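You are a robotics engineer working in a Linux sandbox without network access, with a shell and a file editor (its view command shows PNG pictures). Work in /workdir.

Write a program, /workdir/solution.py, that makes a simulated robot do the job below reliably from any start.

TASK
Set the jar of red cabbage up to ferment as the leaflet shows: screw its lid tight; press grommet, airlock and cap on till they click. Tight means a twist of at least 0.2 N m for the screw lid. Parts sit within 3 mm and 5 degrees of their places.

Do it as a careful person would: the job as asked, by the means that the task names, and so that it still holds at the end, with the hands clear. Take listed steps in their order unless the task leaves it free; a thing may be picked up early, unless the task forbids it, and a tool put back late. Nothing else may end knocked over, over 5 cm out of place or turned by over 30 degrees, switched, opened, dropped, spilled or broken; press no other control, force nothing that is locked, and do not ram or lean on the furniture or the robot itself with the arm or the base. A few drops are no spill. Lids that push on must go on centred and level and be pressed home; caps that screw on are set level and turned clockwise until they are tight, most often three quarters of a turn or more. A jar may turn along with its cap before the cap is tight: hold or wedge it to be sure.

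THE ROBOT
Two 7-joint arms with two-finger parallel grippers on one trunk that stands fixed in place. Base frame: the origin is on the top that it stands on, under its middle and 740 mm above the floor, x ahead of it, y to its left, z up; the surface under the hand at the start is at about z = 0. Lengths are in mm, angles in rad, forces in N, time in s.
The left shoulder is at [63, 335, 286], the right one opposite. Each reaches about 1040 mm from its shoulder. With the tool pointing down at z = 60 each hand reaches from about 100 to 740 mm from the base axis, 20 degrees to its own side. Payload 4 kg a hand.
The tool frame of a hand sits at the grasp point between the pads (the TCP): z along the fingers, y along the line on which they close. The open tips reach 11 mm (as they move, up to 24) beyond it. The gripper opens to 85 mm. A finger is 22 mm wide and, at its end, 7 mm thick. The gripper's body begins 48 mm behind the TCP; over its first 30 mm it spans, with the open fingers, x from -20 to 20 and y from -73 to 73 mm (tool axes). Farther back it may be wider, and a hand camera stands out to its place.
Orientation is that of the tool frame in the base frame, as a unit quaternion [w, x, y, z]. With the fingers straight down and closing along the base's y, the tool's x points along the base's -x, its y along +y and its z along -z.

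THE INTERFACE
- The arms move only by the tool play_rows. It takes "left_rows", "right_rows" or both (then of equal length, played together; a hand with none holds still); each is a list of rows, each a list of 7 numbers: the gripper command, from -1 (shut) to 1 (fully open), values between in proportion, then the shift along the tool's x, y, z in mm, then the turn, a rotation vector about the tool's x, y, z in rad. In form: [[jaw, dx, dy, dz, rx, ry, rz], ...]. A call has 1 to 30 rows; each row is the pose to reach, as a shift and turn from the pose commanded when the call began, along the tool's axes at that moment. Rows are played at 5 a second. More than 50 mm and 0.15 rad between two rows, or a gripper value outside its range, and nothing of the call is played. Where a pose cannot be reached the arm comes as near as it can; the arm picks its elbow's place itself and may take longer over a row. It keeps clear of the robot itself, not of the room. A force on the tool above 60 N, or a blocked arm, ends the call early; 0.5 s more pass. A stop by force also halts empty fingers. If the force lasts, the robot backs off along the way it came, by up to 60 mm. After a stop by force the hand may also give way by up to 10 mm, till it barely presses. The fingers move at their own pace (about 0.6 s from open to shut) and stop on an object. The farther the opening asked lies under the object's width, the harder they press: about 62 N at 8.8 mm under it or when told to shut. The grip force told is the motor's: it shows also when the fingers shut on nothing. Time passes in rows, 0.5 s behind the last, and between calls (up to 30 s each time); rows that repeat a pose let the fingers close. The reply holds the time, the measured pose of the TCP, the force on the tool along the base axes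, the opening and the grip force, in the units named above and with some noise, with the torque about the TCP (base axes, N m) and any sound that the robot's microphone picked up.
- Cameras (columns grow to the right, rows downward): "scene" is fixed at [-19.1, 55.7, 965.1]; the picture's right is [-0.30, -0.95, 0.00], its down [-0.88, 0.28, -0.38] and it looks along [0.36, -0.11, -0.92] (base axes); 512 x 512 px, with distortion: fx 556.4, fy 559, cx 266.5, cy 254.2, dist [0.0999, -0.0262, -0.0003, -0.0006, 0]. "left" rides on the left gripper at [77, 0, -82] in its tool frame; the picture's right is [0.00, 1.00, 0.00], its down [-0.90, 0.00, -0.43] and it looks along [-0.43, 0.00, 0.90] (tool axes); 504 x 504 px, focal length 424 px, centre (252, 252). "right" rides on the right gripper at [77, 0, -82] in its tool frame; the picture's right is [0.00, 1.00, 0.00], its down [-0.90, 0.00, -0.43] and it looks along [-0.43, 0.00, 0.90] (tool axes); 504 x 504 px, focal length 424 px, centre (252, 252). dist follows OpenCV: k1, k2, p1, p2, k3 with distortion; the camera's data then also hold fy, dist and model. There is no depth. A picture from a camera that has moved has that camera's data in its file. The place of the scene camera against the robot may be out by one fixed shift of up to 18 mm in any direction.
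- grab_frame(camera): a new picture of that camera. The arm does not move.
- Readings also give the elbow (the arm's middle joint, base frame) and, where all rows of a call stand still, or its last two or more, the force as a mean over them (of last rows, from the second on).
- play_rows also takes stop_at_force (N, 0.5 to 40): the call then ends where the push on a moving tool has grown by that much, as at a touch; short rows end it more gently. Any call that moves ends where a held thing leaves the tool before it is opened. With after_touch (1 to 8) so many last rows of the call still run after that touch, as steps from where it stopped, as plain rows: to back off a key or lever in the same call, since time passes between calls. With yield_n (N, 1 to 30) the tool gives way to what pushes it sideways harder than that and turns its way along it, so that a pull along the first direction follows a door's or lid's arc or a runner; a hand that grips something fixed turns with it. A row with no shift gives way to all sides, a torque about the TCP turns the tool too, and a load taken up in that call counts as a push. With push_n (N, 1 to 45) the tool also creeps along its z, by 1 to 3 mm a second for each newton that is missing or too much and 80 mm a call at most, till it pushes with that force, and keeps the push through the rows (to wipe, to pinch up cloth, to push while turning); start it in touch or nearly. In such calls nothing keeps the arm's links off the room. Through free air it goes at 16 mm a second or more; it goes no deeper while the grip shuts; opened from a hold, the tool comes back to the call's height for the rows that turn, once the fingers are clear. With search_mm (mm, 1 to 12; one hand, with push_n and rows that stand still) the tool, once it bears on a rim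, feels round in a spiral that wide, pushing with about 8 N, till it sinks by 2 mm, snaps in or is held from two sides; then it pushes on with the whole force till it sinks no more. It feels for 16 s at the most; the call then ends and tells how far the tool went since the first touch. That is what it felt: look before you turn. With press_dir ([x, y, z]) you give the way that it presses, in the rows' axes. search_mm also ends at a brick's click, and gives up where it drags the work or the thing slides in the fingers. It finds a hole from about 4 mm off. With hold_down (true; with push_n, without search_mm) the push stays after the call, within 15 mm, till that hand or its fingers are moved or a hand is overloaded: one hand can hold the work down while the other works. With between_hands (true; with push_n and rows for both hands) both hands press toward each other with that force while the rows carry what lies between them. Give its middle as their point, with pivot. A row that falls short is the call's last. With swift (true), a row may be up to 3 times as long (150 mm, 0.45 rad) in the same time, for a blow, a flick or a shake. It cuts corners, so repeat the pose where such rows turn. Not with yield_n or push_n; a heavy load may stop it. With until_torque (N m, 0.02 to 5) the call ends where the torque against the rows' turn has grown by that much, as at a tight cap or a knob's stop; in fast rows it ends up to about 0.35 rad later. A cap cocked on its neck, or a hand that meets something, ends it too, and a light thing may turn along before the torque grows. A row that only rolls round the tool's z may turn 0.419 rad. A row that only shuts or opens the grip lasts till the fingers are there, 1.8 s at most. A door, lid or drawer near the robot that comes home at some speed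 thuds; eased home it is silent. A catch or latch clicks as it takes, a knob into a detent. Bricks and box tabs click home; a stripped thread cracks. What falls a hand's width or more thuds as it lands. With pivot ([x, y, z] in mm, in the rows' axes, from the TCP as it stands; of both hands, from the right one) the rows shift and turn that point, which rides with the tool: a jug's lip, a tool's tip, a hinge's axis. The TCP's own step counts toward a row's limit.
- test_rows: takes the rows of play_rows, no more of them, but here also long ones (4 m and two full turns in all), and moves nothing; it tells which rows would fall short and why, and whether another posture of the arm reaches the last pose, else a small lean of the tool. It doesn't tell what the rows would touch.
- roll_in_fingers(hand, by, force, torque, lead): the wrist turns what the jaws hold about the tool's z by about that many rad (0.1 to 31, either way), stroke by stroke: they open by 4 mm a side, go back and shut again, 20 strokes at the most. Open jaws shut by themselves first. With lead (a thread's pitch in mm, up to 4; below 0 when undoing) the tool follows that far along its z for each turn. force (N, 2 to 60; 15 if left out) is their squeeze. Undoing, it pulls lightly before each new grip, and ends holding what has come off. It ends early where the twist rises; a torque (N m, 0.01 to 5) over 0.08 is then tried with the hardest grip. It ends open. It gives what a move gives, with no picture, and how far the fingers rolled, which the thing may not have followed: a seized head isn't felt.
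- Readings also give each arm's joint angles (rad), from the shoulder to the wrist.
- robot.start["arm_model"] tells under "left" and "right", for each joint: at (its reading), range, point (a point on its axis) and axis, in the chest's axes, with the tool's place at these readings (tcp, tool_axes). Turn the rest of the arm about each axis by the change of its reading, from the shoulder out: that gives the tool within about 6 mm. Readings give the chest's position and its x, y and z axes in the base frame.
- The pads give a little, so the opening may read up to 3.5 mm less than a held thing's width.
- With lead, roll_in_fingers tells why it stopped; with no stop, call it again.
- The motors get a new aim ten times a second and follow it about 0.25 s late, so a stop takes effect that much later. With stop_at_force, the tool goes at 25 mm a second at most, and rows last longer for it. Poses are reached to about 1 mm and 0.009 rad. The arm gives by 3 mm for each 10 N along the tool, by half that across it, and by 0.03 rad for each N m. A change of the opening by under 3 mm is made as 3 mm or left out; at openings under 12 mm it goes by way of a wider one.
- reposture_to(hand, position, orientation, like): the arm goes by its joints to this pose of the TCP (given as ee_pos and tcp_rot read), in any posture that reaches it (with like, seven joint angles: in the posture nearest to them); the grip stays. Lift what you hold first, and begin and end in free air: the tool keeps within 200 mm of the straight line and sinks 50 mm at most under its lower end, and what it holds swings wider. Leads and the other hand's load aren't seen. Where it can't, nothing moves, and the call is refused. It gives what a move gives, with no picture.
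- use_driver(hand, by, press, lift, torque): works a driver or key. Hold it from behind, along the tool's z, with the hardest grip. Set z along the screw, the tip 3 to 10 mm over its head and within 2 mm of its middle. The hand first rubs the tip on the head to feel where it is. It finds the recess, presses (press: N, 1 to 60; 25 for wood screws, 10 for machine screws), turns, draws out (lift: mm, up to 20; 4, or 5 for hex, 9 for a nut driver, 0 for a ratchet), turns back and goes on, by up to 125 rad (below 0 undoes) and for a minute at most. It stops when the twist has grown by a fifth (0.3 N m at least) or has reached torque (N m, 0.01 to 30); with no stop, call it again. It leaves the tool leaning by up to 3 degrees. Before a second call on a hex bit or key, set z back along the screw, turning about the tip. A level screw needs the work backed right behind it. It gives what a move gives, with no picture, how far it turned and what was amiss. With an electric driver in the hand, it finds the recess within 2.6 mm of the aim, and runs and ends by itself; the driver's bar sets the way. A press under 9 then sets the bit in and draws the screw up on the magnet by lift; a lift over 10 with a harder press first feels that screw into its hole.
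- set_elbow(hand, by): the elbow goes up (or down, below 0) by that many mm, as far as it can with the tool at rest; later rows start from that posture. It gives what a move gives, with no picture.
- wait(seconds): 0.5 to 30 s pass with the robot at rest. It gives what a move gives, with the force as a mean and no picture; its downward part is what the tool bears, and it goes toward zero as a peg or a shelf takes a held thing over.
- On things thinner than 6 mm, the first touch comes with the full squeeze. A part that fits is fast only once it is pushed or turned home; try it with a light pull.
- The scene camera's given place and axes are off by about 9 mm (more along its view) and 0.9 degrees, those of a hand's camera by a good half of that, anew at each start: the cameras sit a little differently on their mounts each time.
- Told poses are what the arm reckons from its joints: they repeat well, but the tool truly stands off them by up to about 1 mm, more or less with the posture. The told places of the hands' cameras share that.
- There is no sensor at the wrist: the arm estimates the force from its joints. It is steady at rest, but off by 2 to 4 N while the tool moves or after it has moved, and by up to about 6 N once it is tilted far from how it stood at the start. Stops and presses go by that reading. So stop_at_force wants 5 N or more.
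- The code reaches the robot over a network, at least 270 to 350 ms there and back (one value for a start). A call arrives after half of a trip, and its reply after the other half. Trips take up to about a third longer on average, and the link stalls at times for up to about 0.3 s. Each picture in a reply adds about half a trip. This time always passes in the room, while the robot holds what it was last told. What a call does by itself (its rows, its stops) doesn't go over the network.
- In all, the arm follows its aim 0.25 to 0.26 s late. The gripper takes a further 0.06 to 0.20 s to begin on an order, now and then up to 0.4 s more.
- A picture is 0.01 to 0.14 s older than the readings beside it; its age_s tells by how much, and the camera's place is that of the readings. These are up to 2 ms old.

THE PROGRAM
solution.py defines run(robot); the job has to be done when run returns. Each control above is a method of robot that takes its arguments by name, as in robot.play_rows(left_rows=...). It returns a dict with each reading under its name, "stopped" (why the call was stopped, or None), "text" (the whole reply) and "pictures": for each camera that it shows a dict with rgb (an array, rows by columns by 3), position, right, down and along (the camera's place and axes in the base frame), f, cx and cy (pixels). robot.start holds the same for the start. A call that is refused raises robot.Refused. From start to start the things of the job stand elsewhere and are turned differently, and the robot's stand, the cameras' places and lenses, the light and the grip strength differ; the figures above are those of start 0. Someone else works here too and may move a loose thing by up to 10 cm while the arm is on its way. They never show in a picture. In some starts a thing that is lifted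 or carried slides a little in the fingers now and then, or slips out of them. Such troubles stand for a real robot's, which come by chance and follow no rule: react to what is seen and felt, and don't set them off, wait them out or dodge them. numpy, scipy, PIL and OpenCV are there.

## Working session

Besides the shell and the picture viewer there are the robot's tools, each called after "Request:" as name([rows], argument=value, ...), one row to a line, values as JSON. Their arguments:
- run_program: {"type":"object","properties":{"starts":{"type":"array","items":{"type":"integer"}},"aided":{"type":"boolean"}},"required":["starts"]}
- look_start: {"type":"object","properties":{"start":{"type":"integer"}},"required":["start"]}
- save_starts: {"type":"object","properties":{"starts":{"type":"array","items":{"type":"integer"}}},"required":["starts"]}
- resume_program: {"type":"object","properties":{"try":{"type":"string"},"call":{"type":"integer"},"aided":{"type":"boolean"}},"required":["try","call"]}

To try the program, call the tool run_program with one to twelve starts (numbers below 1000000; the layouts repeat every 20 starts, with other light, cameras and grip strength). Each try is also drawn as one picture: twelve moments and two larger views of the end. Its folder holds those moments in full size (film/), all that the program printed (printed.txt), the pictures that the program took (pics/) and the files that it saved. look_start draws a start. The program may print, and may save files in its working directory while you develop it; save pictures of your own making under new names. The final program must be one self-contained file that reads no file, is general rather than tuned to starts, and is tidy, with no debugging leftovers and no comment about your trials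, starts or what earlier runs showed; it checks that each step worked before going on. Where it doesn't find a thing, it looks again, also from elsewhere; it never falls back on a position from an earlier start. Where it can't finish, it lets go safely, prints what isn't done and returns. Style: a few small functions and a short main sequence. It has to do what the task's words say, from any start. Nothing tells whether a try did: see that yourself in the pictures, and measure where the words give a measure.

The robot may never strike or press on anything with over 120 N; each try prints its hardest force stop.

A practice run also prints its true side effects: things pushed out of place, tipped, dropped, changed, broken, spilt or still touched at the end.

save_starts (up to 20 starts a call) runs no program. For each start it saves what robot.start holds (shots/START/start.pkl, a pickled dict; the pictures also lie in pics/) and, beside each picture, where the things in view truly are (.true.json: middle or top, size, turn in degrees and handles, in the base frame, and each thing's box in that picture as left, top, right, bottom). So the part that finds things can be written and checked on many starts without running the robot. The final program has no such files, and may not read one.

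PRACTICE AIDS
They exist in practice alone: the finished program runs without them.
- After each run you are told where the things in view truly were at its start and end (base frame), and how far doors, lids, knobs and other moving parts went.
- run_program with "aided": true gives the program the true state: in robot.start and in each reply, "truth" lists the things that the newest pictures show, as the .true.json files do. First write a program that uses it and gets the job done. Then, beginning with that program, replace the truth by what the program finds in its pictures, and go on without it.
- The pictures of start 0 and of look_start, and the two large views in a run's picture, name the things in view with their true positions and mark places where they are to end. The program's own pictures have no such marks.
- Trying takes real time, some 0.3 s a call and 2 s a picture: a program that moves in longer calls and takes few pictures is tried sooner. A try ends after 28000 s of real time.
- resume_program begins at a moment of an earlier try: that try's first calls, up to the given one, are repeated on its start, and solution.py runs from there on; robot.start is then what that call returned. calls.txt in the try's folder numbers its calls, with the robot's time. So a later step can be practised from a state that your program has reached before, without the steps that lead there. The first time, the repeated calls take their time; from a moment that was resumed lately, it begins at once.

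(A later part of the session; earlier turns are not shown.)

Request:
run_program(starts=[191,192,193], aided=true)

```text
start 191: the program ran to its end; ended at 273 s after 90 calls; force stops 0; side effects: none; picture: runs/091_start191/film.png
truly, at the start (base frame, mm): jar of red cabbage middle [326.0, -54.0, 70.0], turned -81.0 degrees; press grid middle [462.0, -209.0, 16.0], turned -41.0 degrees; stoneware weight middle [320.0, -312.0, 13.0], turned -94.0 degrees; sealing ring middle [229.0, 86.0, 19.0], turned -94.0 degrees; float middle [174.0, -2.0, 17.0], turned 116.0 degrees; screw lid middle [308.0, -203.0, 22.0], turned -34.0 degrees; grommet middle [337.0, 52.0, 36.0], turned -94.0 degrees; airlock cup middle [278.0, 252.0, 18.0], turned 2.0 degrees; airlock cap middle [154.0, 222.0, 8.0], turned 166.0 degrees; leaflet middle [520.0, 78.0, 133.0], turned -89.0 degrees; drying rest middle [274.0, 83.0, 17.0], turned -94.0 degrees; orange t-shirt middle [757.0, -269.0, 36.0], its own corners (two of the hem, then the upper outer ends) [[836.0, -264.0, 5.0], [764.0, -272.0, 5.0], [708.0, -171.0, 5.0], [812.0, -346.0, 5.0]], the middle of its top edge [673.0, -246.0, 9.0], 20% lying open; enamel basin middle [760.0, -260.0, 40.0], turned 90.0 degrees; new burr middle [220.0, -410.0, 41.0], turned -90.0 degrees
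truly, at the end (base frame, mm): jar of red cabbage middle [326.0, -54.0, 70.0], turned -81.0 degrees; press grid middle [328.0, -54.0, 121.0], turned -41.0 degrees; stoneware weight middle [329.0, -54.0, 122.0], turned -92.0 degrees; sealing ring middle [229.0, 86.0, 19.0], turned -94.0 degrees; float middle [174.0, -2.0, 17.0], turned 116.0 degrees; screw lid middle [308.0, -203.0, 22.0], turned -34.0 degrees; grommet middle [337.0, 52.0, 36.0], turned -94.0 degrees; airlock cup middle [278.0, 252.0, 18.0], turned 2.0 degrees; airlock cap middle [154.0, 222.0, 8.0], turned 166.0 degrees; knurled nut middle [255.0, -540.0, 205.0], turned -90.0 degrees; copper hopper middle [255.0, -540.0, 144.0], turned -90.0 degrees; coffee mill middle [255.0, -540.0, 103.0], turned -90.0 degrees; grounds drawer middle [237.0, -540.0, 44.0], turned -90.0 degrees; scrap tray middle [240.0, -705.0, 14.0], turned -90.0 degrees

start 192: the program ran to its end; ended at 254 s after 84 calls; force stops 0; side effects: none; picture: runs/091_start192/film.png
truly, at the start (base frame, mm): jar of red cabbage middle [332.0, -77.0, 70.0], turned -84.0 degrees; press grid middle [114.0, -13.0, 16.0], turned 24.0 degrees; stoneware weight middle [308.0, -264.0, 13.0], turned -128.0 degrees; sealing ring middle [260.0, 50.0, 19.0], turned -90.0 degrees; float middle [153.0, 191.0, 17.0], turned -82.0 degrees; screw lid middle [193.0, -205.0, 22.0], turned 80.0 degrees; grommet middle [370.0, 23.0, 36.0], turned -90.0 degrees; airlock cup middle [165.0, 123.0, 18.0], turned 10.0 degrees; airlock cap middle [272.0, 148.0, 8.0], turned -20.0 degrees; leaflet middle [521.0, 42.0, 133.0], turned -92.0 degrees; drying rest middle [305.0, 50.0, 17.0], turned -90.0 degrees; leaflet middle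 [721.0, 80.0, 133.0], turned 90.0 degrees
truly, at the end (base frame, mm): jar of red cabbage middle [332.0, -77.0, 70.0], turned -84.0 degrees; press grid middle [333.0, -76.0, 121.0], turned 25.0 degrees; stoneware weight middle [333.0, -76.0, 122.0], turned -126.0 degrees; sealing ring middle [260.0, 50.0, 19.0], turned -90.0 degrees; float middle [153.0, 191.0, 17.0], turned -82.0 degrees; screw lid middle [193.0, -205.0, 22.0], turned 80.0 degrees; grommet middle [370.0, 23.0, 36.0], turned -90.0 degrees; airlock cup middle [165.0, 123.0, 18.0], turned 10.0 degrees; airlock cap middle [272.0, 148.0, 8.0], turned -20.0 degrees; knurled nut middle [255.0, -590.0, 205.0], turned -90.0 degrees; copper hopper middle [255.0, -590.0, 144.0], turned -90.0 degrees; coffee mill middle [255.0, -590.0, 103.0], turned -90.0 degrees; grounds drawer middle [237.0, -590.0, 44.0], turned -90.0 degrees; scrap tray middle [240.0, -755.0, 14.0], turned -90.0 degrees; new burr middle [220.0, -460.0, 41.0], turned -90.0 degrees

start 193: the program ran to its end; ended at 1815 s after 583 calls; force stops 0; side effects: none; picture: runs/091_start193/film.png
truly, at the start (base frame, mm): jar of red cabbage middle [278.0, -98.0, 70.0], turned -90.0 degrees; press grid middle [291.0, -206.0, 16.0], turned -93.0 degrees; stoneware weight middle [127.0, -58.0, 13.0], turned 61.0 degrees; sealing ring middle [238.0, 49.0, 19.0], turned -88.0 degrees; float middle [216.0, 220.0, 17.0], turned -10.0 degrees; screw lid middle [329.0, -359.0, 22.0], turned -29.0 degrees; grommet middle [349.0, 26.0, 36.0], turned -88.0 degrees; airlock cup middle [369.0, 127.0, 18.0], turned 158.0 degrees; airlock cap middle [280.0, 273.0, 8.0], turned 170.0 degrees; leaflet middle [508.0,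 38.0, 133.0], turned -88.0 degrees; drying rest middle [283.0, 51.0, 17.0], turned -88.0 degrees; leaflet middle [721.0, 80.0, 133.0], turned 90.0 degrees
truly, at the end (base frame, mm): jar of red cabbage middle [278.0, -98.0, 70.0], turned -90.0 degrees; press grid middle [280.0, -97.0, 121.0], turned -94.0 degrees; stoneware weight middle [280.0, -97.0, 122.0], turned 61.0 degrees; sealing ring middle [238.0, 49.0, 19.0], turned -88.0 degrees; float middle [216.0, 220.0, 17.0], turned -10.0 degrees; screw lid middle [329.0, -359.0, 22.0], turned -29.0 degrees; grommet middle [349.0, 26.0, 36.0], turned -88.0 degrees; airlock cup middle [369.0, 127.0, 18.0], turned 158.0 degrees; airlock cap middle [280.0, 273.0, 8.0], turned 170.0 degrees; copper hopper middle [255.0, -590.0, 144.0], turned -90.0 degrees; coffee mill middle [255.0, -590.0, 103.0], turned -90.0 degrees; grounds drawer middle [237.0, -590.0, 44.0], turned -90.0 degrees; scrap tray middle [240.0, -755.0, 14.0], turned -90.0 degrees; new burr middle [220.0, -460.0, 41.0], turned -90.0 degrees
weight: it does not sit right
weight: it does not sit right
weight: it does not sit right
weight: it does not sit right
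weight: it does not sit right
weight: it does not sit right
weight: it does not sit right
weight: it does not sit right
weight: it does not sit right
weight: it does not sit right
```

```bash
cd /workdir; for d in runs/091*; do echo $d; grep -a -A60 '>> set_on .* weight' $d/log.txt | tail -n +9 | grep -av 'repo\|w 85\|>> insp' | cut -c1-140; done
```

```text
runs/091_start191
 70   221 fit pic22 weight 0.53/52/56 moved [-0.   0.   0.3] tilt 0.0 err [ 1.1 -0.3  0.6] true [328.0, -54.0, 166.0] tilt 0
 71   223    . play l [328.5 -54.5 189. ] F [ 0.   1.1 -0.9] Tz 0.02 w 23.6 g17 q [ 0.  -2.3]   
 72   228    . play l [328.4 -54.3 146.7] F [-0.1  0.6  0.3] Tz 0.1 w 23.2 g17 q [ 0.  -2.3] stop  the force on the tool changed by as 
 72   228 DRIFT grid [2. 1.] now off [2. 0.] since 71
 72   228 DRIFT weight [0. 0.] now off [2. 0.] since None
 73   229    . play l [327.5 -54.2 146.5] F [-2.6  1.  -0.8] Tz 0.03 w 31.6 g0 q [ 0.  -2.3]   
 74   231    . play l [328.5 -53.9 201.9] F [-0.3  0.4 -1.8] Tz -0.09 w 32.0 g0 q [ 0.  -2.3]   
 74   231 DRIFT weight [1. 0.] now off [3. 0.] since 73
 74   231 >> centre  left weight
 75   233    . play l [328.8 -54.1 340.1] F [ 0.3  0.2 -2.5] Tz -0.11 w 32.0 g0 q [ 0.  -2.3]   
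 78   243 fit pic23 weight 0.64/63/64 moved [ 2.3  0.5 -0.1] tilt 0.0 err [-0.1 -0.5 -0.6] true [329.0, -54.0, 122.0] tilt 0
 79   245    . play l [327.5 -54.6 169.7] F [-0.4  1.  -1.4] Tz 0.19 w 0.0 g28 q [-0. -0.]   
 80   247    . play l [327.5 -54.6 159.9] F [-0.6  0.9  0.2] Tz -0.07 w 0.0 g28 q [-0. -0.] stop  the force on the tool changed by as 
 81   250    . play l [327.6 -54.7 159.8] F [-1.2  2.1  5. ] Tz -0.07 w 0.0 g25 q [-0. -0.] push  
 82   251    . play l [327.5 -54.7 159.8] F [2.  2.  4.2] Tz -0.07 w 0.0 g26 q [-0. -0.]   
 83   254    . play l [325.2 -55.4 196.4] F [-0.8  1.2 -2.1] Tz -0.17 w 0.0 g29 q [-0.1 -0. ]   
 84   257    . play l [325.  -54.5 340.2] F [ 0.4 -0.3 -2.2] Tz 0.0 w 0.0 g28 q [-0.1 -0. ]   
 86   260    . play l [326.7 -54.5 188.5] F [-0.6  0.1 -1. ] Tz 0.03 w 84.8 g0 q [-0. -0.]   
 87   260 fit pic24 weight 0.65/65/65 moved [ 2.2  0.7 -0.1] tilt 0.0 err [-0.3 -0.3 -0.6] true [329.0, -54.0, 122.0] tilt 0
 88   264    . play l [326.8 -55.3 249. ] F [-0.7  0.4 -1.7] Tz 0.13 w 84.8 g0 q [-0. -0.]   
 89   266    . play l [326.4 -54.7 339.9] F [ 1.6  0.2 -1.7] Tz -0.11 w 84.8 g0 q [-0. -0.]   
runs/091_start192
 70   219    . play l [332.6 -75.7 189.5] F [ 0.1 -2.2 -0.5] Tz 0.02 w 23.7 g20 q [-0.  -0.7]   
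 71   223    . play l [332.7 -75.8 147. ] F [-0.9  1.1  3.2] Tz 0.05 w 23.7 g20 q [-0.  -0.7] stop  the force on the tool changed by as 
 71   223 DRIFT grid [2. 1.] now off [1. 1.] since 70
 71   223 DRIFT weight [0. 0.] now off [1. 1.] since None
 72   225    . play l [332.5 -76.3 147. ] F [-2.  -1.9  1.8] Tz 0.05 w 31.5 g0 q [-0.  -0.7]   
 73   227    . play l [332.3 -75.5 202.5] F [-0.7  0.   0.6] Tz -0.04 w 32.1 g0 q [-0.  -0.7]   
 73   227 >> centre  left weight
 74   229    . play l [332.5 -75.3 339.9] F [-0.7  0.  -0.3] Tz -0.16 w 32.1 g0 q [-0.  -0.7]   
 77   234 fit pic23 weight 0.62/61/64 moved [ 1.5  0.8 -0.3] tilt 0.0 err [-0.6 -0.7 -0.8] true [333.0, -76.0, 122.0] tilt 0
 81   241 fit pic24 weight 0.63/62/63 moved [ 1.7  0.8 -0.1] tilt 0.0 err [-0.4 -0.7 -0.6] true [333.0, -76.0, 122.0] tilt 0
runs/091_start193
 69   213    . play l [280.2 -96.6 189.1] F [-0.1 -0.5 -0.6] Tz -0.07 w 24.1 g18 q [ 0. -0.]   
 70   217    . play l [280.5 -96.8 146.7] F [-1.  -0.6 -0.4] Tz 0.04 w 24.1 g18 q [ 0. -0.] stop  the force on the tool changed by as 
 70   217 DRIFT grid [1. 1.] now off [2. 1.] since 69
 70   217 DRIFT weight [0. 0.] now off [2. 1.] since None
 71   219    . play l [278.9 -97.8 146.6] F [-3.2 -1.8 -1. ] Tz -0.09 w 32.0 g0 q [ 0. -0.]   
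 72   221    . play l [280.5 -96.4 201.6] F [-1.6 -0.1 -0.3] Tz -0.19 w 32.4 g0 q [ 0. -0.]   
 72   221 >> centre  left weight
 73   223    . play l [280.1 -96.5 340.7] F [-0.6  0.6 -1.8] Tz -0.17 w 32.4 g0 q [ 0. -0.]   
 76   226 fit pic23 weight 0.59/58/60 moved [ 2.7  1.5 -0.3] tilt 0.0 err [ 0.7  0.2 -0.8] true [280.0, -97.0, 122.0] tilt 0
 77   228    . play l [279.1 -97.2 170. ] F [-0.8  0.2 -0.8] Tz -0.02 w 0.0 g24 q [-0. -0.]   
 78   230    . play l [279.6 -98.  159.9] F [-1.5 -0.3  0.3] Tz 0.03 w 0.0 g25 q [-0. -0.] stop  the force on the tool changed by as 
 79   233    . play l [279.6 -97.9 159.9] F [-2.1  0.9  3.6] Tz 0.03 w 0.0 g25 q [-0. -0.] push  
 80   234    . play l [278.7 -98.7 159.7] F [0.4 1.5 5.3] Tz 0.06 w 0.0 g21 q [-0. -0.]   
 81   237    . play l [276.5 -99.1 197.6] F [-0.2 -0.9 -0.4] Tz -0.06 w 0.0 g25 q [-0. -0.]   
 82   240    . play l [276.  -98.4 337.6] F [-1.1  0.3 -1.7] Tz 0.01 w 0.0 g25 q [-0. -0.]   
 83   241    . play l [276.7 -99.8 339.4] F [-1.   0.3 -0.8] Tz 0.04 w 0.0 g25 q [-0. -0.]   
 85   245    . play l [277.8 -98.1 188.8] F [-0.9 -0.7  0.2] Tz -0.03 w 84.8 g0 q [-0. -0.]   
 86   245 fit pic24 weight 0.59/58/59 moved [ 2.8  1.3 -0.1] tilt 0.0 err [ 0.8  0.1 -0.6] true [280.0, -97.0, 122.0] tilt 0
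 86   245 >> survey    
 87   247    . play l [277.9 -98.2 189.1] F [-1.  -0.7  0.2] Tz -0.03 w 84.8 g0 q [-0. -0.]   
114   323 search leaflet (array([509.5,  37.3, 133. ]), 0)  51 32 32 30 30 32
114   323 search jar (array([278.2, -99. ,  70. ]), 0)  36
114   323    TRUE jar [278.0, -98.0, 70.0] tilt 0
114   323 search drying rest (array([283.4,  49.9,  17. ]), 0)  68 32 10 27 24 13
114   323 search sealing ring (array([238.2,  48.5,  19.2]), 0)  67 0 0
114   323 search screw lid (array([ 329.5, -360.4,   22. ]), 0)  70
114   323 search grommet (array([348.9,  24.8,  36. ]), 0)  73
114   323 search airlock cup (array([368.9, 126.1,  18. ]), 90)  42 32
114   323 search float (array([216.5, 218.7,  17. ]), 0)  58
114   323 search airlock cap (array([280. , 272.2,   7.5]), 0)  55
```

```bash
cd /workdir && ls src && wc -l src/*.py && cat build.sh && grep -n "centre\b\|FINISH\|2.7" src/*.py
```

```text
a_geom.py
b_vision.py
c_things.py
d_arm.py
e_scene.py
f_plan.py
g_steps.py
   95 src/a_geom.py
  249 src/b_vision.py
  115 src/c_things.py
  136 src/d_arm.py
  215 src/e_scene.py
  166 src/f_plan.py
  381 src/g_steps.py
 1357 total
#!/bin/sh
# build.sh [dev]  -> solution.py
cd /workdir; cat src/[a-g]_*.py > solution.py
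[ "$1" = dev ] && cat dev/log.py >> solution.py
python -c "import ast;ast.parse(open('solution.py').read())" && wc -l solution.py
src/b_vision.py:106:        self.focal, self.centre = picture["f"], np.array([picture["cx"], picture["cy"]])
src/b_vision.py:126:        return self.centre + self.focal * local[..., :2] / np.maximum(local[..., 2:], 1.0)
src/c_things.py:102:FLOAT = Part("float", Round(((10.8, 1, 32.7), (10.1, 34, 34))),
src/g_steps.py:160:    return length(off[:2]) < (2.7 if part in (WEIGHT, FLOAT) else 4) and off[2] < 2.5 and lean < 0.07
src/g_steps.py:190:    if part not in scene.fast and (loose or part not in FINISH):
src/g_steps.py:261:def centre(scene, arm, part):
src/g_steps.py:317:FINISH = {WEIGHT: centre, RING: settle_ring, LID: screw, GROMMET: press, CUP: press, FLOAT: centre, CAP: press}
src/g_steps.py:330:    if part in FINISH:
src/g_steps.py:331:        FINISH[part](scene, arm, part)
```

```bash
cd /workdir && cat src/f_*.py src/g_*.py
```

```text
# ---------------------------------------------------------------- choosing how to hold the hand

LOOK_RISE = 90.0
WORST_STRAIN = 10.0
MEETING = (390.0, 0.0, 420.0)   # where one hand holds a part out to the other
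STAND_OFF = 100.0


def hand_balls(opening):
    """The hand as balls (x, y, z, radius) in the tool's frame."""
    balls = [(83, 0, -95, 24), (0, 0, -63, 20)] + [(0, 0, z, 46) for z in range(-125, -330, -40)]
    for side in (-1, 1):
        balls += [(55, 28 * side, -150, 22), (0, 25 * side, -63, 20), (0, side * (43 + 0.12 * opening), -63, 20)]
        for behind, radius in ((3.5, 3.5), (12, 3.5), (22, 6.5), (38, 9), (59, 15)):
            balls += [(x * max(0, 11 - radius), side * (opening / 2 + radius), fingertip(opening) - behind, radius)
                      for x in (-1, 0, 1)]
    return np.array(balls)


def surroundings(scene, arm, *but):
    """What a hand has to keep off: the things, the table, the other arm and the neighbours' places."""
    sides = [where[1, 3] for where in scene.poses.values()]
    return scene.solids(*but) + [
        Solid(pose(z=-50), 2000, 2000, 50), Solid(pose(60, -330 * arm.sign, 400), 68, 400),
        Solid(pose(350, min(sides) - 220, 0), 250, 100, 270), Solid(pose(350, max(sides) + 260, 0), 250, 100, 270),
        Solid(pose(700, 0, 0), 60, 2000, 270)]


def rooms(tool, stops, balls, solids):
    """How near the hand comes to each solid on a way through some places, its attitude kept."""
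    way = np.vstack([np.linspace(start, end, 7) for start, end in zip(stops, stops[1:])])
    points = way[:, None] + balls[:, :3] @ tool[:3, :3].T
    return np.array([np.min(solid.distance(points) - balls[:, 3]) for solid in solids])


def strain(arm, tool, balls, solids):
    """How awkward it is to come down to a pose: joints near their limits, little room, a leaning hand."""
    stops = tool, raised(tool, LOOK_RISE), arm.above(tool)
    margin = min(arm.posture(stop)[1] for stop in stops)
    if margin < 0.04:
        return np.inf
    room = rooms(tool, [stop[:3, 3] for stop in stops], balls, solids)
    return np.sum(np.exp(-room / 10) + 1.5 * np.maximum(0, 1.8 - room)) + 0.05 / margin + 0.5 * tilt(tool)


def approaches(arm, where, hold, opening, solids):
    """The tool's poses round a part's axis that are at hold in the part's frame, each with its strain."""
    balls, tools = hand_balls(opening), [where @ pose(rz=yaw) @ hold for yaw in YAWS]
    return [(cost, tool) for tool in tools if (cost := strain(arm, tool, balls, solids)) < WORST_STRAIN]


def turn_between(one, other):
    return np.arccos(np.clip((np.sum(one[:3, :3] * other[:3, :3]) - 1) / 2, -1, 1))


def nearest(tool, choices):
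    """The easiest of some approaches for a tool that comes from a pose, and its cost."""
    return min(((cost + 0.4 * turn_between(tool, other), other) for cost, other in choices),
               key=lambda pair: pair[0], default=(np.inf, None))


@dataclass(frozen=True)
class Hold:
    """A way to grip a part."""
    pose: np.ndarray            # of the tool, in the part's frame
    width: float                # of the part between the fingers
    opening: float              # of the fingers as they come
    handicap: float
    spare: bool


def holds_on(part):
    """The ways to grip a part, with the fingers wide or only just open enough."""
    grips = [(y, z + 6 * abs(np.sin(lean)), part.width, part.bite, lean, 1.5 * rank + 0.25 * order, False)
             for rank, (y, z) in enumerate(part.pinches) for order, lean in enumerate(part.leans)]
    grips += [(*part.spare, 6, lean, 8 + 0.2 * order, True) for order, lean in enumerate(SPARE_LEANS) if part.spare]
    return [Hold(pointing((0, y, z), 0, lean) @ pose(z=bite - fingertip(width)), width, width + gap, cost + more, spare)
            for y, z, width, bite, lean, cost, spare in grips for gap, more in ((14, 0), (7, 1.5))]


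def settings(scene, arm, part, hold):
    """The approaches with which a tool that is at a pose in a part's frame can set it on the jar."""
    return approaches(arm, scene.seat(part), hold, part.width + 8, surroundings(scene, arm, part, *scene.stack))


def staleness(scene, arm, tool):
    """A handicap for a grip that is like one already tried."""
    return sum(np.exp(-turn_between(tool, other) - length((tool - other)[:3, 3]) / 50)
               for user, other in scene.grips if user is arm)


def plan_grip(scene, part):
    """The arm, the hold and the tool's pose that suit best both where the part lies and where it is to go."""
    options = []
    for arm, hold in product(scene.arms, holds_on(part)):
        around = surroundings(scene, arm, part, *(scene.stack if scene.over_jar(part) else ()))
        takings = approaches(arm, scene.poses[part], hold.pose, hold.opening, around)
        ways = takings and not hold.spare and settings(scene, arm, part, hold.pose)
        options += [(hold.handicap + cost + staleness(scene, arm, tool) + (0 if hold.spare else nearest(tool, ways)[0]),
                     arm, hold, tool) for cost, tool in takings]
    cost, *choice = min(options, key=lambda option: option[0], default=[np.inf])
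    if cost == np.inf:
        scene.doubt(part)
        raise Trouble(f"no room to take the {part.name}")
    return choice


def gap_between(balls, others, where):
    """The least room between two sets of balls, the second of which is at a pose."""
    return np.min(length(balls[:, None, :3] - apply(where, others[:, :3]), axis=-1) - balls[:, 3:] - others[:, 3])


def awkwardness(arm, tool):
    """How awkward it is to come along the fingers to a pose in the air."""
    margin = min(arm.posture(stop)[1] for stop in (tool, tool @ pose(z=-STAND_OFF)))
    return 0.2 / margin + tool[1, 2] * arm.sign if margin > 0.1 and tool[2, 2] < 0.15 else np.inf


def plan_hand_over(scene, giver, part):
    """The pose at which one hand holds a part out, a hold for the other and its tool's pose in the part's frame."""
    taker, options, own = scene.other(giver), [], hand_balls(giver.width)
    offers = [pose(*MEETING, rz=heading - giver.sign * np.pi / 2) @ pose(ry=np.pi / 2 + dip) @ pose(rz=roll)
              for heading in (-0.6, 0, 0.6) for dip in (0, 0.7, 1.3) for roll in YAWS[::3]]
    offers = [(cost, offer) for offer in offers if (cost := awkwardness(giver, offer)) < np.inf]
    for hold in (hold for hold in holds_on(part) if not hold.spare):
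        onward = min((cost for cost, _ in settings(scene, taker, part, hold.pose)), default=np.inf)
        for on_part in turned(hold.pose, YAWS[::3]):
            gap = min(gap_between(own, hand_balls(opening), giver.load @ on_part @ pose(z=-back))
                      for opening, back in ((hold.width, 0), (hold.opening, 0), (hold.opening, 25), (hold.opening, 60)))
            if gap > 1.5 and onward < np.inf:
                options += [(hold.handicap + onward + 6 / gap + cost + awkwardness(taker, offer @ giver.load @ on_part),
                             offer, hold, on_part) for cost, offer in offers]
    cost, *choice = min(options, key=lambda option: option[0], default=[np.inf])
    if cost == np.inf:
        raise Trouble("no way to hand it over")
    return choice


def vantage(scene, part, tool, view):
    """A pose near one over the jar from which the camera sees past the fingers and the part to what that goes on."""
    if tilt(tool) < 0.55:
        return tool @ pose(-55, 0, -62)
    arm, base, where = view.arm, part.base.shape, scene.poses[part.base]

    def cost(stop):
        shown = len(trace(base, where, where, view.moved_to(stop), part.shape.solids(stop @ arm.load))[0])
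        return (strain(arm, stop, hand_balls(part.width), surroundings(scene, arm, part))
                + length((stop - tool)[:3, 3]) / 100 + 2 * turn_between(stop, tool) - min(shown, 160) / 25)

    return min((tool @ pose(ry=-dip * np.sign(tool[2, 0])) @ pose(0, y, z)
                for dip in (0, 0.5) for y in (-90, -60, 60, 90) for z in (0, -50, -100, -150)), key=cost)


def carry(scene, arm, part, target):
    """Bring a part to a pose of the tool: straight across where the way is free, else by way of travelling height."""
    corner = raised(arm.aim, max(0.0, target[2, 3] - arm.aim[2, 3]))
    balls = np.vstack([hand_balls(part.width), np.r_[apply(arm.load, part.face * UP), 45]])
    way = [raised(target, 15) * share + corner * (1 - share) for share in np.linspace(0, 1, 6)]
    if (turn_between(corner, target) < 0.3 and min(arm.posture(stop)[1] for stop in way) > 0.03 and
            rooms(corner, [corner[:3, 3], target[:3, 3]], balls, surroundings(scene, arm, part)).min() > 10):
        arm.glide(corner)
    else:
        arm.swing(arm.above(target))
    arm.glide(target)


# ---------------------------------------------------------------- the steps

TRIES = 12
FULL_PUSH = 49.0
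LID_PUSH = 36.0
LID_TWIST = 0.55                # N m, leaving room for the error of the reading
PROBES = [(0, 0, -2)] + [apply(pose(rz=2.4 * k), np.array([0.62 * np.sqrt(k), 0, -2])) for k in range(2, 25)]


def grasp(arm, part, hold):
    """Shut the fingers on a part, and open them again unless they have it; tells whether they do."""
    arm.grip(max(0, hold.width - part.squeeze))
    if arm.holds() and -part.squeeze - 2 < arm.width - hold.width < 6:
        arm.hold, arm.load = hold, inverse(hold.pose)
    else:
        arm.grip(hold.opening)
    return arm.load is not None


def take(scene, part):
    """Pick a part up, looking twice on the way down; gives the arm that holds it."""
    arm, hold, tool = plan_grip(scene, part)
    on_part = inverse(scene.poses[part]) @ tool
    scene.grips.append((arm, tool))
    scene.other(arm).park()
    arm.swing(arm.above(tool))
    arm.opening = hold.opening
    for rise, doubt in ((LOOK_RISE, 6), (30, 2)):
        arm.glide(raised(tool, rise), stop_at_force=15)
        view = arm.look()
        if rise == LOOK_RISE and (part in scene.upset or part is CUP):
            scene.check_attitude(part, view)
        scene.refit(part, view, doubt)
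        tool = scene.poses[part] @ on_part
    come_down(arm, tool, hold.opening)
    if not grasp(arm, part, hold):
        raise Trouble("the grip did not take")
    arm.source = tool
    arm.glide(raised(tool, LOOK_RISE))
    return arm


def hand_over(scene, giver, part):
    """Pass a part to the other hand, in a grip that suits the jar; gives that arm."""
    taker = scene.other(giver)
    check_load(scene, giver, part)
    offer, hold, on_part = plan_hand_over(scene, giver, part)
    taker.park()
    giver.swing(offer)
    check_load(scene, giver, part)
    taker.grip(hold.opening)
    taker.swing(scene.poses[part] @ on_part @ pose(z=-STAND_OFF))
    taker.reach(STAND_OFF, stop_at_force=8)
    if not grasp(taker, part, hold):
        taker.reach(-STAND_OFF)
        raise Trouble("the other hand did not get it")
    giver.grip(giver.hold.opening)
    giver.load, place = None, giver.source[:3, 3] * (1, 1, 0)
    taker.source = aimed(taker.outward(place), taker.load, pose(*place))
    giver.reach(-STAND_OFF)
    return taker


def put_back(scene, arm, part):
    """Set a held part down where it was taken."""
    scene.other(arm).park()
    arm.swing(arm.above(arm.source))
    arm.glide(raised(arm.source, 30))
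    arm.lower(arm.source[2, 3] - 8, 16)
    arm.grip(arm.hold.opening)
    arm.load, scene.poses[part] = None, arm.pose @ arm.load
    arm.rise(60)


def check_grip(arm):
    if not arm.holds():
        raise Trouble("it slipped out of the fingers")


def check_load(scene, arm, part):
    """Look at how a part sits in the fingers, believing a slide only if it is plain to see; gives the view."""
    check_grip(arm)
    view = arm.look()
    squashed = arm.width < part.width - 3.5 and not arm.hold.spare
    squash = np.diag([1, (arm.width + 0.7) / part.width if squashed else 1, 1, 1])
    where, score = simplest(part, view.tool @ arm.load @ squash, view.tool @ pose(z=15),
                            ((0.7, 0.5, 0.7, 0, 0.002, 0), (5, 0.7, 5, 0.01, 0.08, 0.01)), [view], [], 0.1)
    slid = length((where - view.tool @ arm.load)[:3, 3]) > 1.5
    if score > (2 if slid or arm.hold.spare else 1) * SEEN:
        arm.load = inverse(view.tool) @ where @ inverse(squash)
    scene.poses[part] = view.tool @ arm.load
    return view


def aimed(tool, load, seat):
    """The tool's pose, turned no more than need be, that has its load upright on a seat."""
    tool = pose(0, 0, 0, *np.cross((tool @ load)[:3, 2], UP)) @ tool
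    return pose(*(seat - tool @ load)[:3, 3]) @ tool


def hovering(scene, arm, part, tool):
    """The pose over a seating one at which both the part and the fingertips clear what is on the jar."""
    return raised(tool, scene.top() + 15 - min(part.seat, apply(tool, fingertip(arm.width) * UP)[2] + 5))


def seat_by_feel(scene, arm, part, tool):
    """Lower a part into its place; a snug one that meets a rim is lifted and tried a little aside.

    The grid slides when the jar is jolted, so nothing is dragged over a rim, and the lid falls the last bit by itself.
    """
    least, most = part.release
    for aside in PROBES if part.snug else PROBES[:1]:
        arm.glide(pose(*aside) @ hovering(scene, arm, part, tool))
        height = least + arm.lower(tool[2, 3] + least, most - least)
        check_grip(arm)
        if height < -6.5:
            raise Trouble("there is nothing under it")
        if height < most:
            return
    raise Trouble(f"it stuck {height:.0f} mm too high")


def set_on(scene, arm, part):
    """Carry a part over the jar, line it up by eye, lower it by feel and let go."""
    view = check_load(scene, arm, part)
    _, tool = nearest(arm.aim, settings(scene, arm, part, inverse(arm.load)))
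    if tool is None:
        raise Trouble("no way to the jar in this grip")
    scene.other(arm).park()
    carry(scene, arm, part, vantage(scene, part, hovering(scene, arm, part, tool), view))
    scene.refit(part.base, check_load(scene, arm, part), 6)
    arm.glide(hovering(scene, arm, part, aimed(tool, arm.load, scene.seat(part))))
    view = check_load(scene, arm, part)
    if LID in scene.fast:
        scene.refine(part.base, view)
    seat_by_feel(scene, arm, part, aimed(tool, arm.load, scene.seat(part)))
    arm.grip(part.width + 8)
    if part is RING:
        shed_ring(arm)
    arm.load, clear = None, raised(arm.aim, scene.top() - part.seat + 25)
    scene.add(part)
    arm.glide(clear)


def shed_ring(arm):
    """The ring may cling to the inner finger: strip it off by dipping that into the neck, and feel that it is gone."""
    arm.lower(JAR_RIM - 17 + fingertip(arm.width), np.inf, force=25)
    arm.play(np.outer((1, 1, 0, -1, -1, 0, 0), (0, 0, 0, 0, 0, 0.12)))
    arm.rise(45)
    arm.grip(0)
    if arm.holds():
        raise Trouble("it clings to the finger")


def sits(part, off, lean, loose):
    """Whether a part is home, or loosely in its place and ready to be brought home."""
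    if loose:
        return length(off[:2]) < 6 and off[2] < 2.5 + part.proud and lean < 6.5 / radius_of(part)
    return length(off[:2]) < (2.7 if part in (WEIGHT, FLOAT) else 4) and off[2] < 2.5 and lean < 0.07


def inspect(scene, arm, part, loose, yaw=0.0):
    """Check from above, and if need be from another side, that a part sits on the jar.

    Gives the pose of the tool over its seat, at the table's height, and how far its top is off sideways.
    """
    proud, top = part.proud * loose, top_of(part) * UP
    spreads = (1.5, 1.5, 0.5 + proud / 2, 0, 0, 0), (5, 5, 6, 0.12, 0.12, 0)
    for turn in (yaw, -1.0):
        scene.find(JAR)
        tool = arm.outward(apply(scene.seat(part), top + (proud + 55) * UP), turn)
        scene.other(arm).park()
        arm.swing(arm.above(tool))
        arm.opening = 85
        arm.glide(tool)
        view = arm.look()
        if LID in scene.fast:
            scene.refit(CUP if part is FLOAT else LID, view, 6)
        seat = scene.seat(part)
        where, score = simplest(part, raised(seat, proud / 2), middle(part, seat), spreads, [view], scene.hiders(part),
                                0.1 if loose else 0.2)
        seen = score > SEEN and coloured(part, where, [view], scene.hiders(part))
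        off = apply(where, top) - apply(seat, top)
        if seen and sits(part, off, tilt(where), loose):
            tool[:3, 3] = *seat[:2, 3], 0
            return tool, off[:2]
        if turn == yaw and LID not in scene.fast:
            scene.lose(JAR)
    if part not in scene.fast and (loose or part not in FINISH):
        scene.stack.remove(part)
        scene.poses[part] = where
        if not seen:
            scene.lose(part)
    raise Trouble("it does not sit right")


def over(scene, arm, part, yaw=0.0):
    """The tool's pose, at the table's height, over a part that sits loosely on the jar."""
    tool, off = inspect(scene, arm, part, True, yaw)
    return pose(*off / 2) @ tool


def come_down(arm, tool, opening):
    """Bring the fingers, at an opening, down round something."""
    arm.opening = opening
    arm.glide(raised(tool, 28))
    if arm.lower(tool[2, 3], 2.5) > 2.5:
        raise Trouble("the fingers met something on the way down")


def settle_ring(scene, arm, ring):
    """Centre the ring by closing the fingers round it and its ledge, one way and then across."""
    tool = raised(over(scene, arm, ring, 0.8), ring.seat - 3 + fingertip(77))
    for turn in (0.0, np.pi / 2):
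        come_down(arm, tool @ pose(rz=turn), 85)
        arm.grip(76.5)
        arm.grip(85)
        arm.rise(28)


def yielding(arm, rest):
    """A shift in the tool's axes that gives way to a sideways force."""
    return np.clip(0.2 * (arm.force - rest)[:2], -1, 1) @ arm.pose[:2, :3]


def push(arm, rest, until_click):
    """Push harder step by step, giving way sideways, and ease off the same way; gives the lowest height reached."""
    way = np.zeros(6)
    for _ in range(20):
        if until_click and "snap" in arm.sounds or arm.force[2] - rest[2] > FULL_PUSH:
            break
        step = np.r_[yielding(arm, rest) + 2.2 * UP, 0, 0, 0]
        arm.play(np.outer((0.5, 1, 1), step))
        way += step
    height = arm.pose[2, 3]
    arm.play(np.linspace(0, -way, 9)[1:])
    return height


def press(scene, arm, part):
    """Push a part home with the fingertips; after a pop, hard enough to bring home all that is under it too."""
    tool = over(scene, arm, part)
    home = part.seat + top_of(part) + fingertip(part.press)
    arm.opening = part.press
    arm.glide(raised(tool, home + part.proud + 8))
    rest, popped = arm.force, "pop" in scene.sounds
    if popped:
        scene.sounds.clear()
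    arm.lower(home - 3, 20)
    gap = push(arm, rest, until_click=not popped) - home
    arm.rise(60)
    if "pop" in scene.sounds:
        raise Trouble("a part popped out")
    if "snap" not in scene.sounds and abs(gap) > 1.5:
        raise Trouble("it did not click")
    scene.sounds.clear()
    scene.fast.add(part)


def centre(scene, arm, part):
    """If a part that lies loose is off the middle, slide it over with a light touch of the shut fingertips."""
    tool, off = inspect(scene, arm, part, True)
    scene.fast.add(part)
    if length(off) > 1.8:
        touch = part.seat + top_of(part) + fingertip(0)
        arm.opening = 0
        arm.glide(pose(*off / 2, touch + 12) @ tool)
        arm.lower(touch - 5, 12)
        arm.bear_down(5)
        arm.play(np.outer((0.3, 0.6, 1, 1), np.r_[-off @ arm.pose[:2, :3], 0, 0, 0]))
        arm.rise(40)


def bears_twist(arm):
    """Turn on in small steps; tells whether the lid stands a twist well over the one asked."""
    arm.bear_down(LID_PUSH)
    for _ in range(6):
        arm.play(np.outer((0.5, 1, 1, 1), (0, 0, 0, 0, 0, 0.035)), push_n=LID_PUSH)
        if arm.torque[2] > LID_TWIST:
            return True
    return False


def turn_lid(arm):
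    """Half a turn clockwise, bearing down so that the jar stays put; tells whether the lid came tight."""
    rest = arm.force
    arm.bear_down(LID_PUSH)
    for _ in range(3):
        give = yielding(arm, rest)
        stopped = arm.play([np.r_[give * min(1, row / 4), 0, 0, 0.05 * row] for row in range(1, 21)],
                           push_n=LID_PUSH, until_torque=0.4)
        if (stopped or arm.torque[2] > LID_TWIST) and bears_twist(arm):
            return True
    return False


def screw(scene, arm, lid):
    """Screw the lid tight, stroke by stroke."""
    tool = raised(over(scene, arm, lid, 1.7), lid.seat + 32 + fingertip(lid.width))
    scene.fast.add(lid)
    for _ in range(6):
        come_down(arm, tool, lid.width + 16)
        arm.grip(lid.width - 12)
        check_grip(arm)
        tight = turn_lid(arm)
        arm.bear_down(1)
        arm.grip(lid.width + 16)
        arm.rise(30)
        if tight:
            return
        angle = step_of(inverse(tool) @ arm.pose)[5] % (2 * np.pi)
        arm.play(np.linspace(0, (0, 0, 0, 0, 0, -angle), 13)[1:])
    raise Trouble("it did not come tight")


FINISH = {WEIGHT: centre, RING: settle_ring, LID: screw, GROMMET: press, CUP: press, FLOAT: centre, CAP: press}


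def fit_part(scene, part):
    """Carry on with a part from where it is now: in the open, in a hand or on the jar."""
    arm = next((arm for arm in scene.arms if arm.load is not None), None)
    scene.find(LEAFLET, JAR, part)
    if part not in scene.stack:
        arm = arm or take(scene, part)
        if arm.hold.spare:
            arm = hand_over(scene, arm, part)
        set_on(scene, arm, part)
    arm = arm or scene.arms[int(scene.poses[JAR][1, 3] > 0)]
    if part in FINISH:
        FINISH[part](scene, arm, part)
    inspect(scene, arm, part, False)


def recover(scene, part, let_go):
    """Lift the hands clear; note a part that has slipped out, and if told so put back one that is still held."""
    for arm in scene.arms:
        if arm.pose[2, 3] < TRAVEL_HEIGHT - 60:
            arm.rise(60)
        if arm.load is not None and not arm.holds():
            arm.load = None
            (scene.add if scene.over_jar(part) else scene.lose)(part)
        if arm.load is not None and let_go:
            put_back(scene, arm, part)


def persist(scene, part):
    """Try a part several times, now and then with a new grip; tells whether it is on."""
    scene.grips.clear()
    for count in range(TRIES):
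        try:
            if count:
                recover(scene, part, count % 3 == 0)
            fit_part(scene, part)
            return True
        except (Trouble, scene.refused) as trouble:
            print(f"{part.name}: {trouble}")
            if isinstance(trouble, Missing):
                break
    return False


def withdraw(scene, part):
    """Let go safely and take the hands away."""
    for _ in range(3):
        try:
            recover(scene, part, True)
            for arm in scene.arms:
                arm.park()
            return
        except (Trouble, scene.refused) as trouble:
            print(f"Withdrawing: {trouble}")


def run(robot):
    scene = Scene(robot)
    for index, part in enumerate(PARTS):
        if not persist(scene, part):
            print("Not done:", ", ".join(left.name for left in PARTS[index:]))
            break
    withdraw(scene, part)
```

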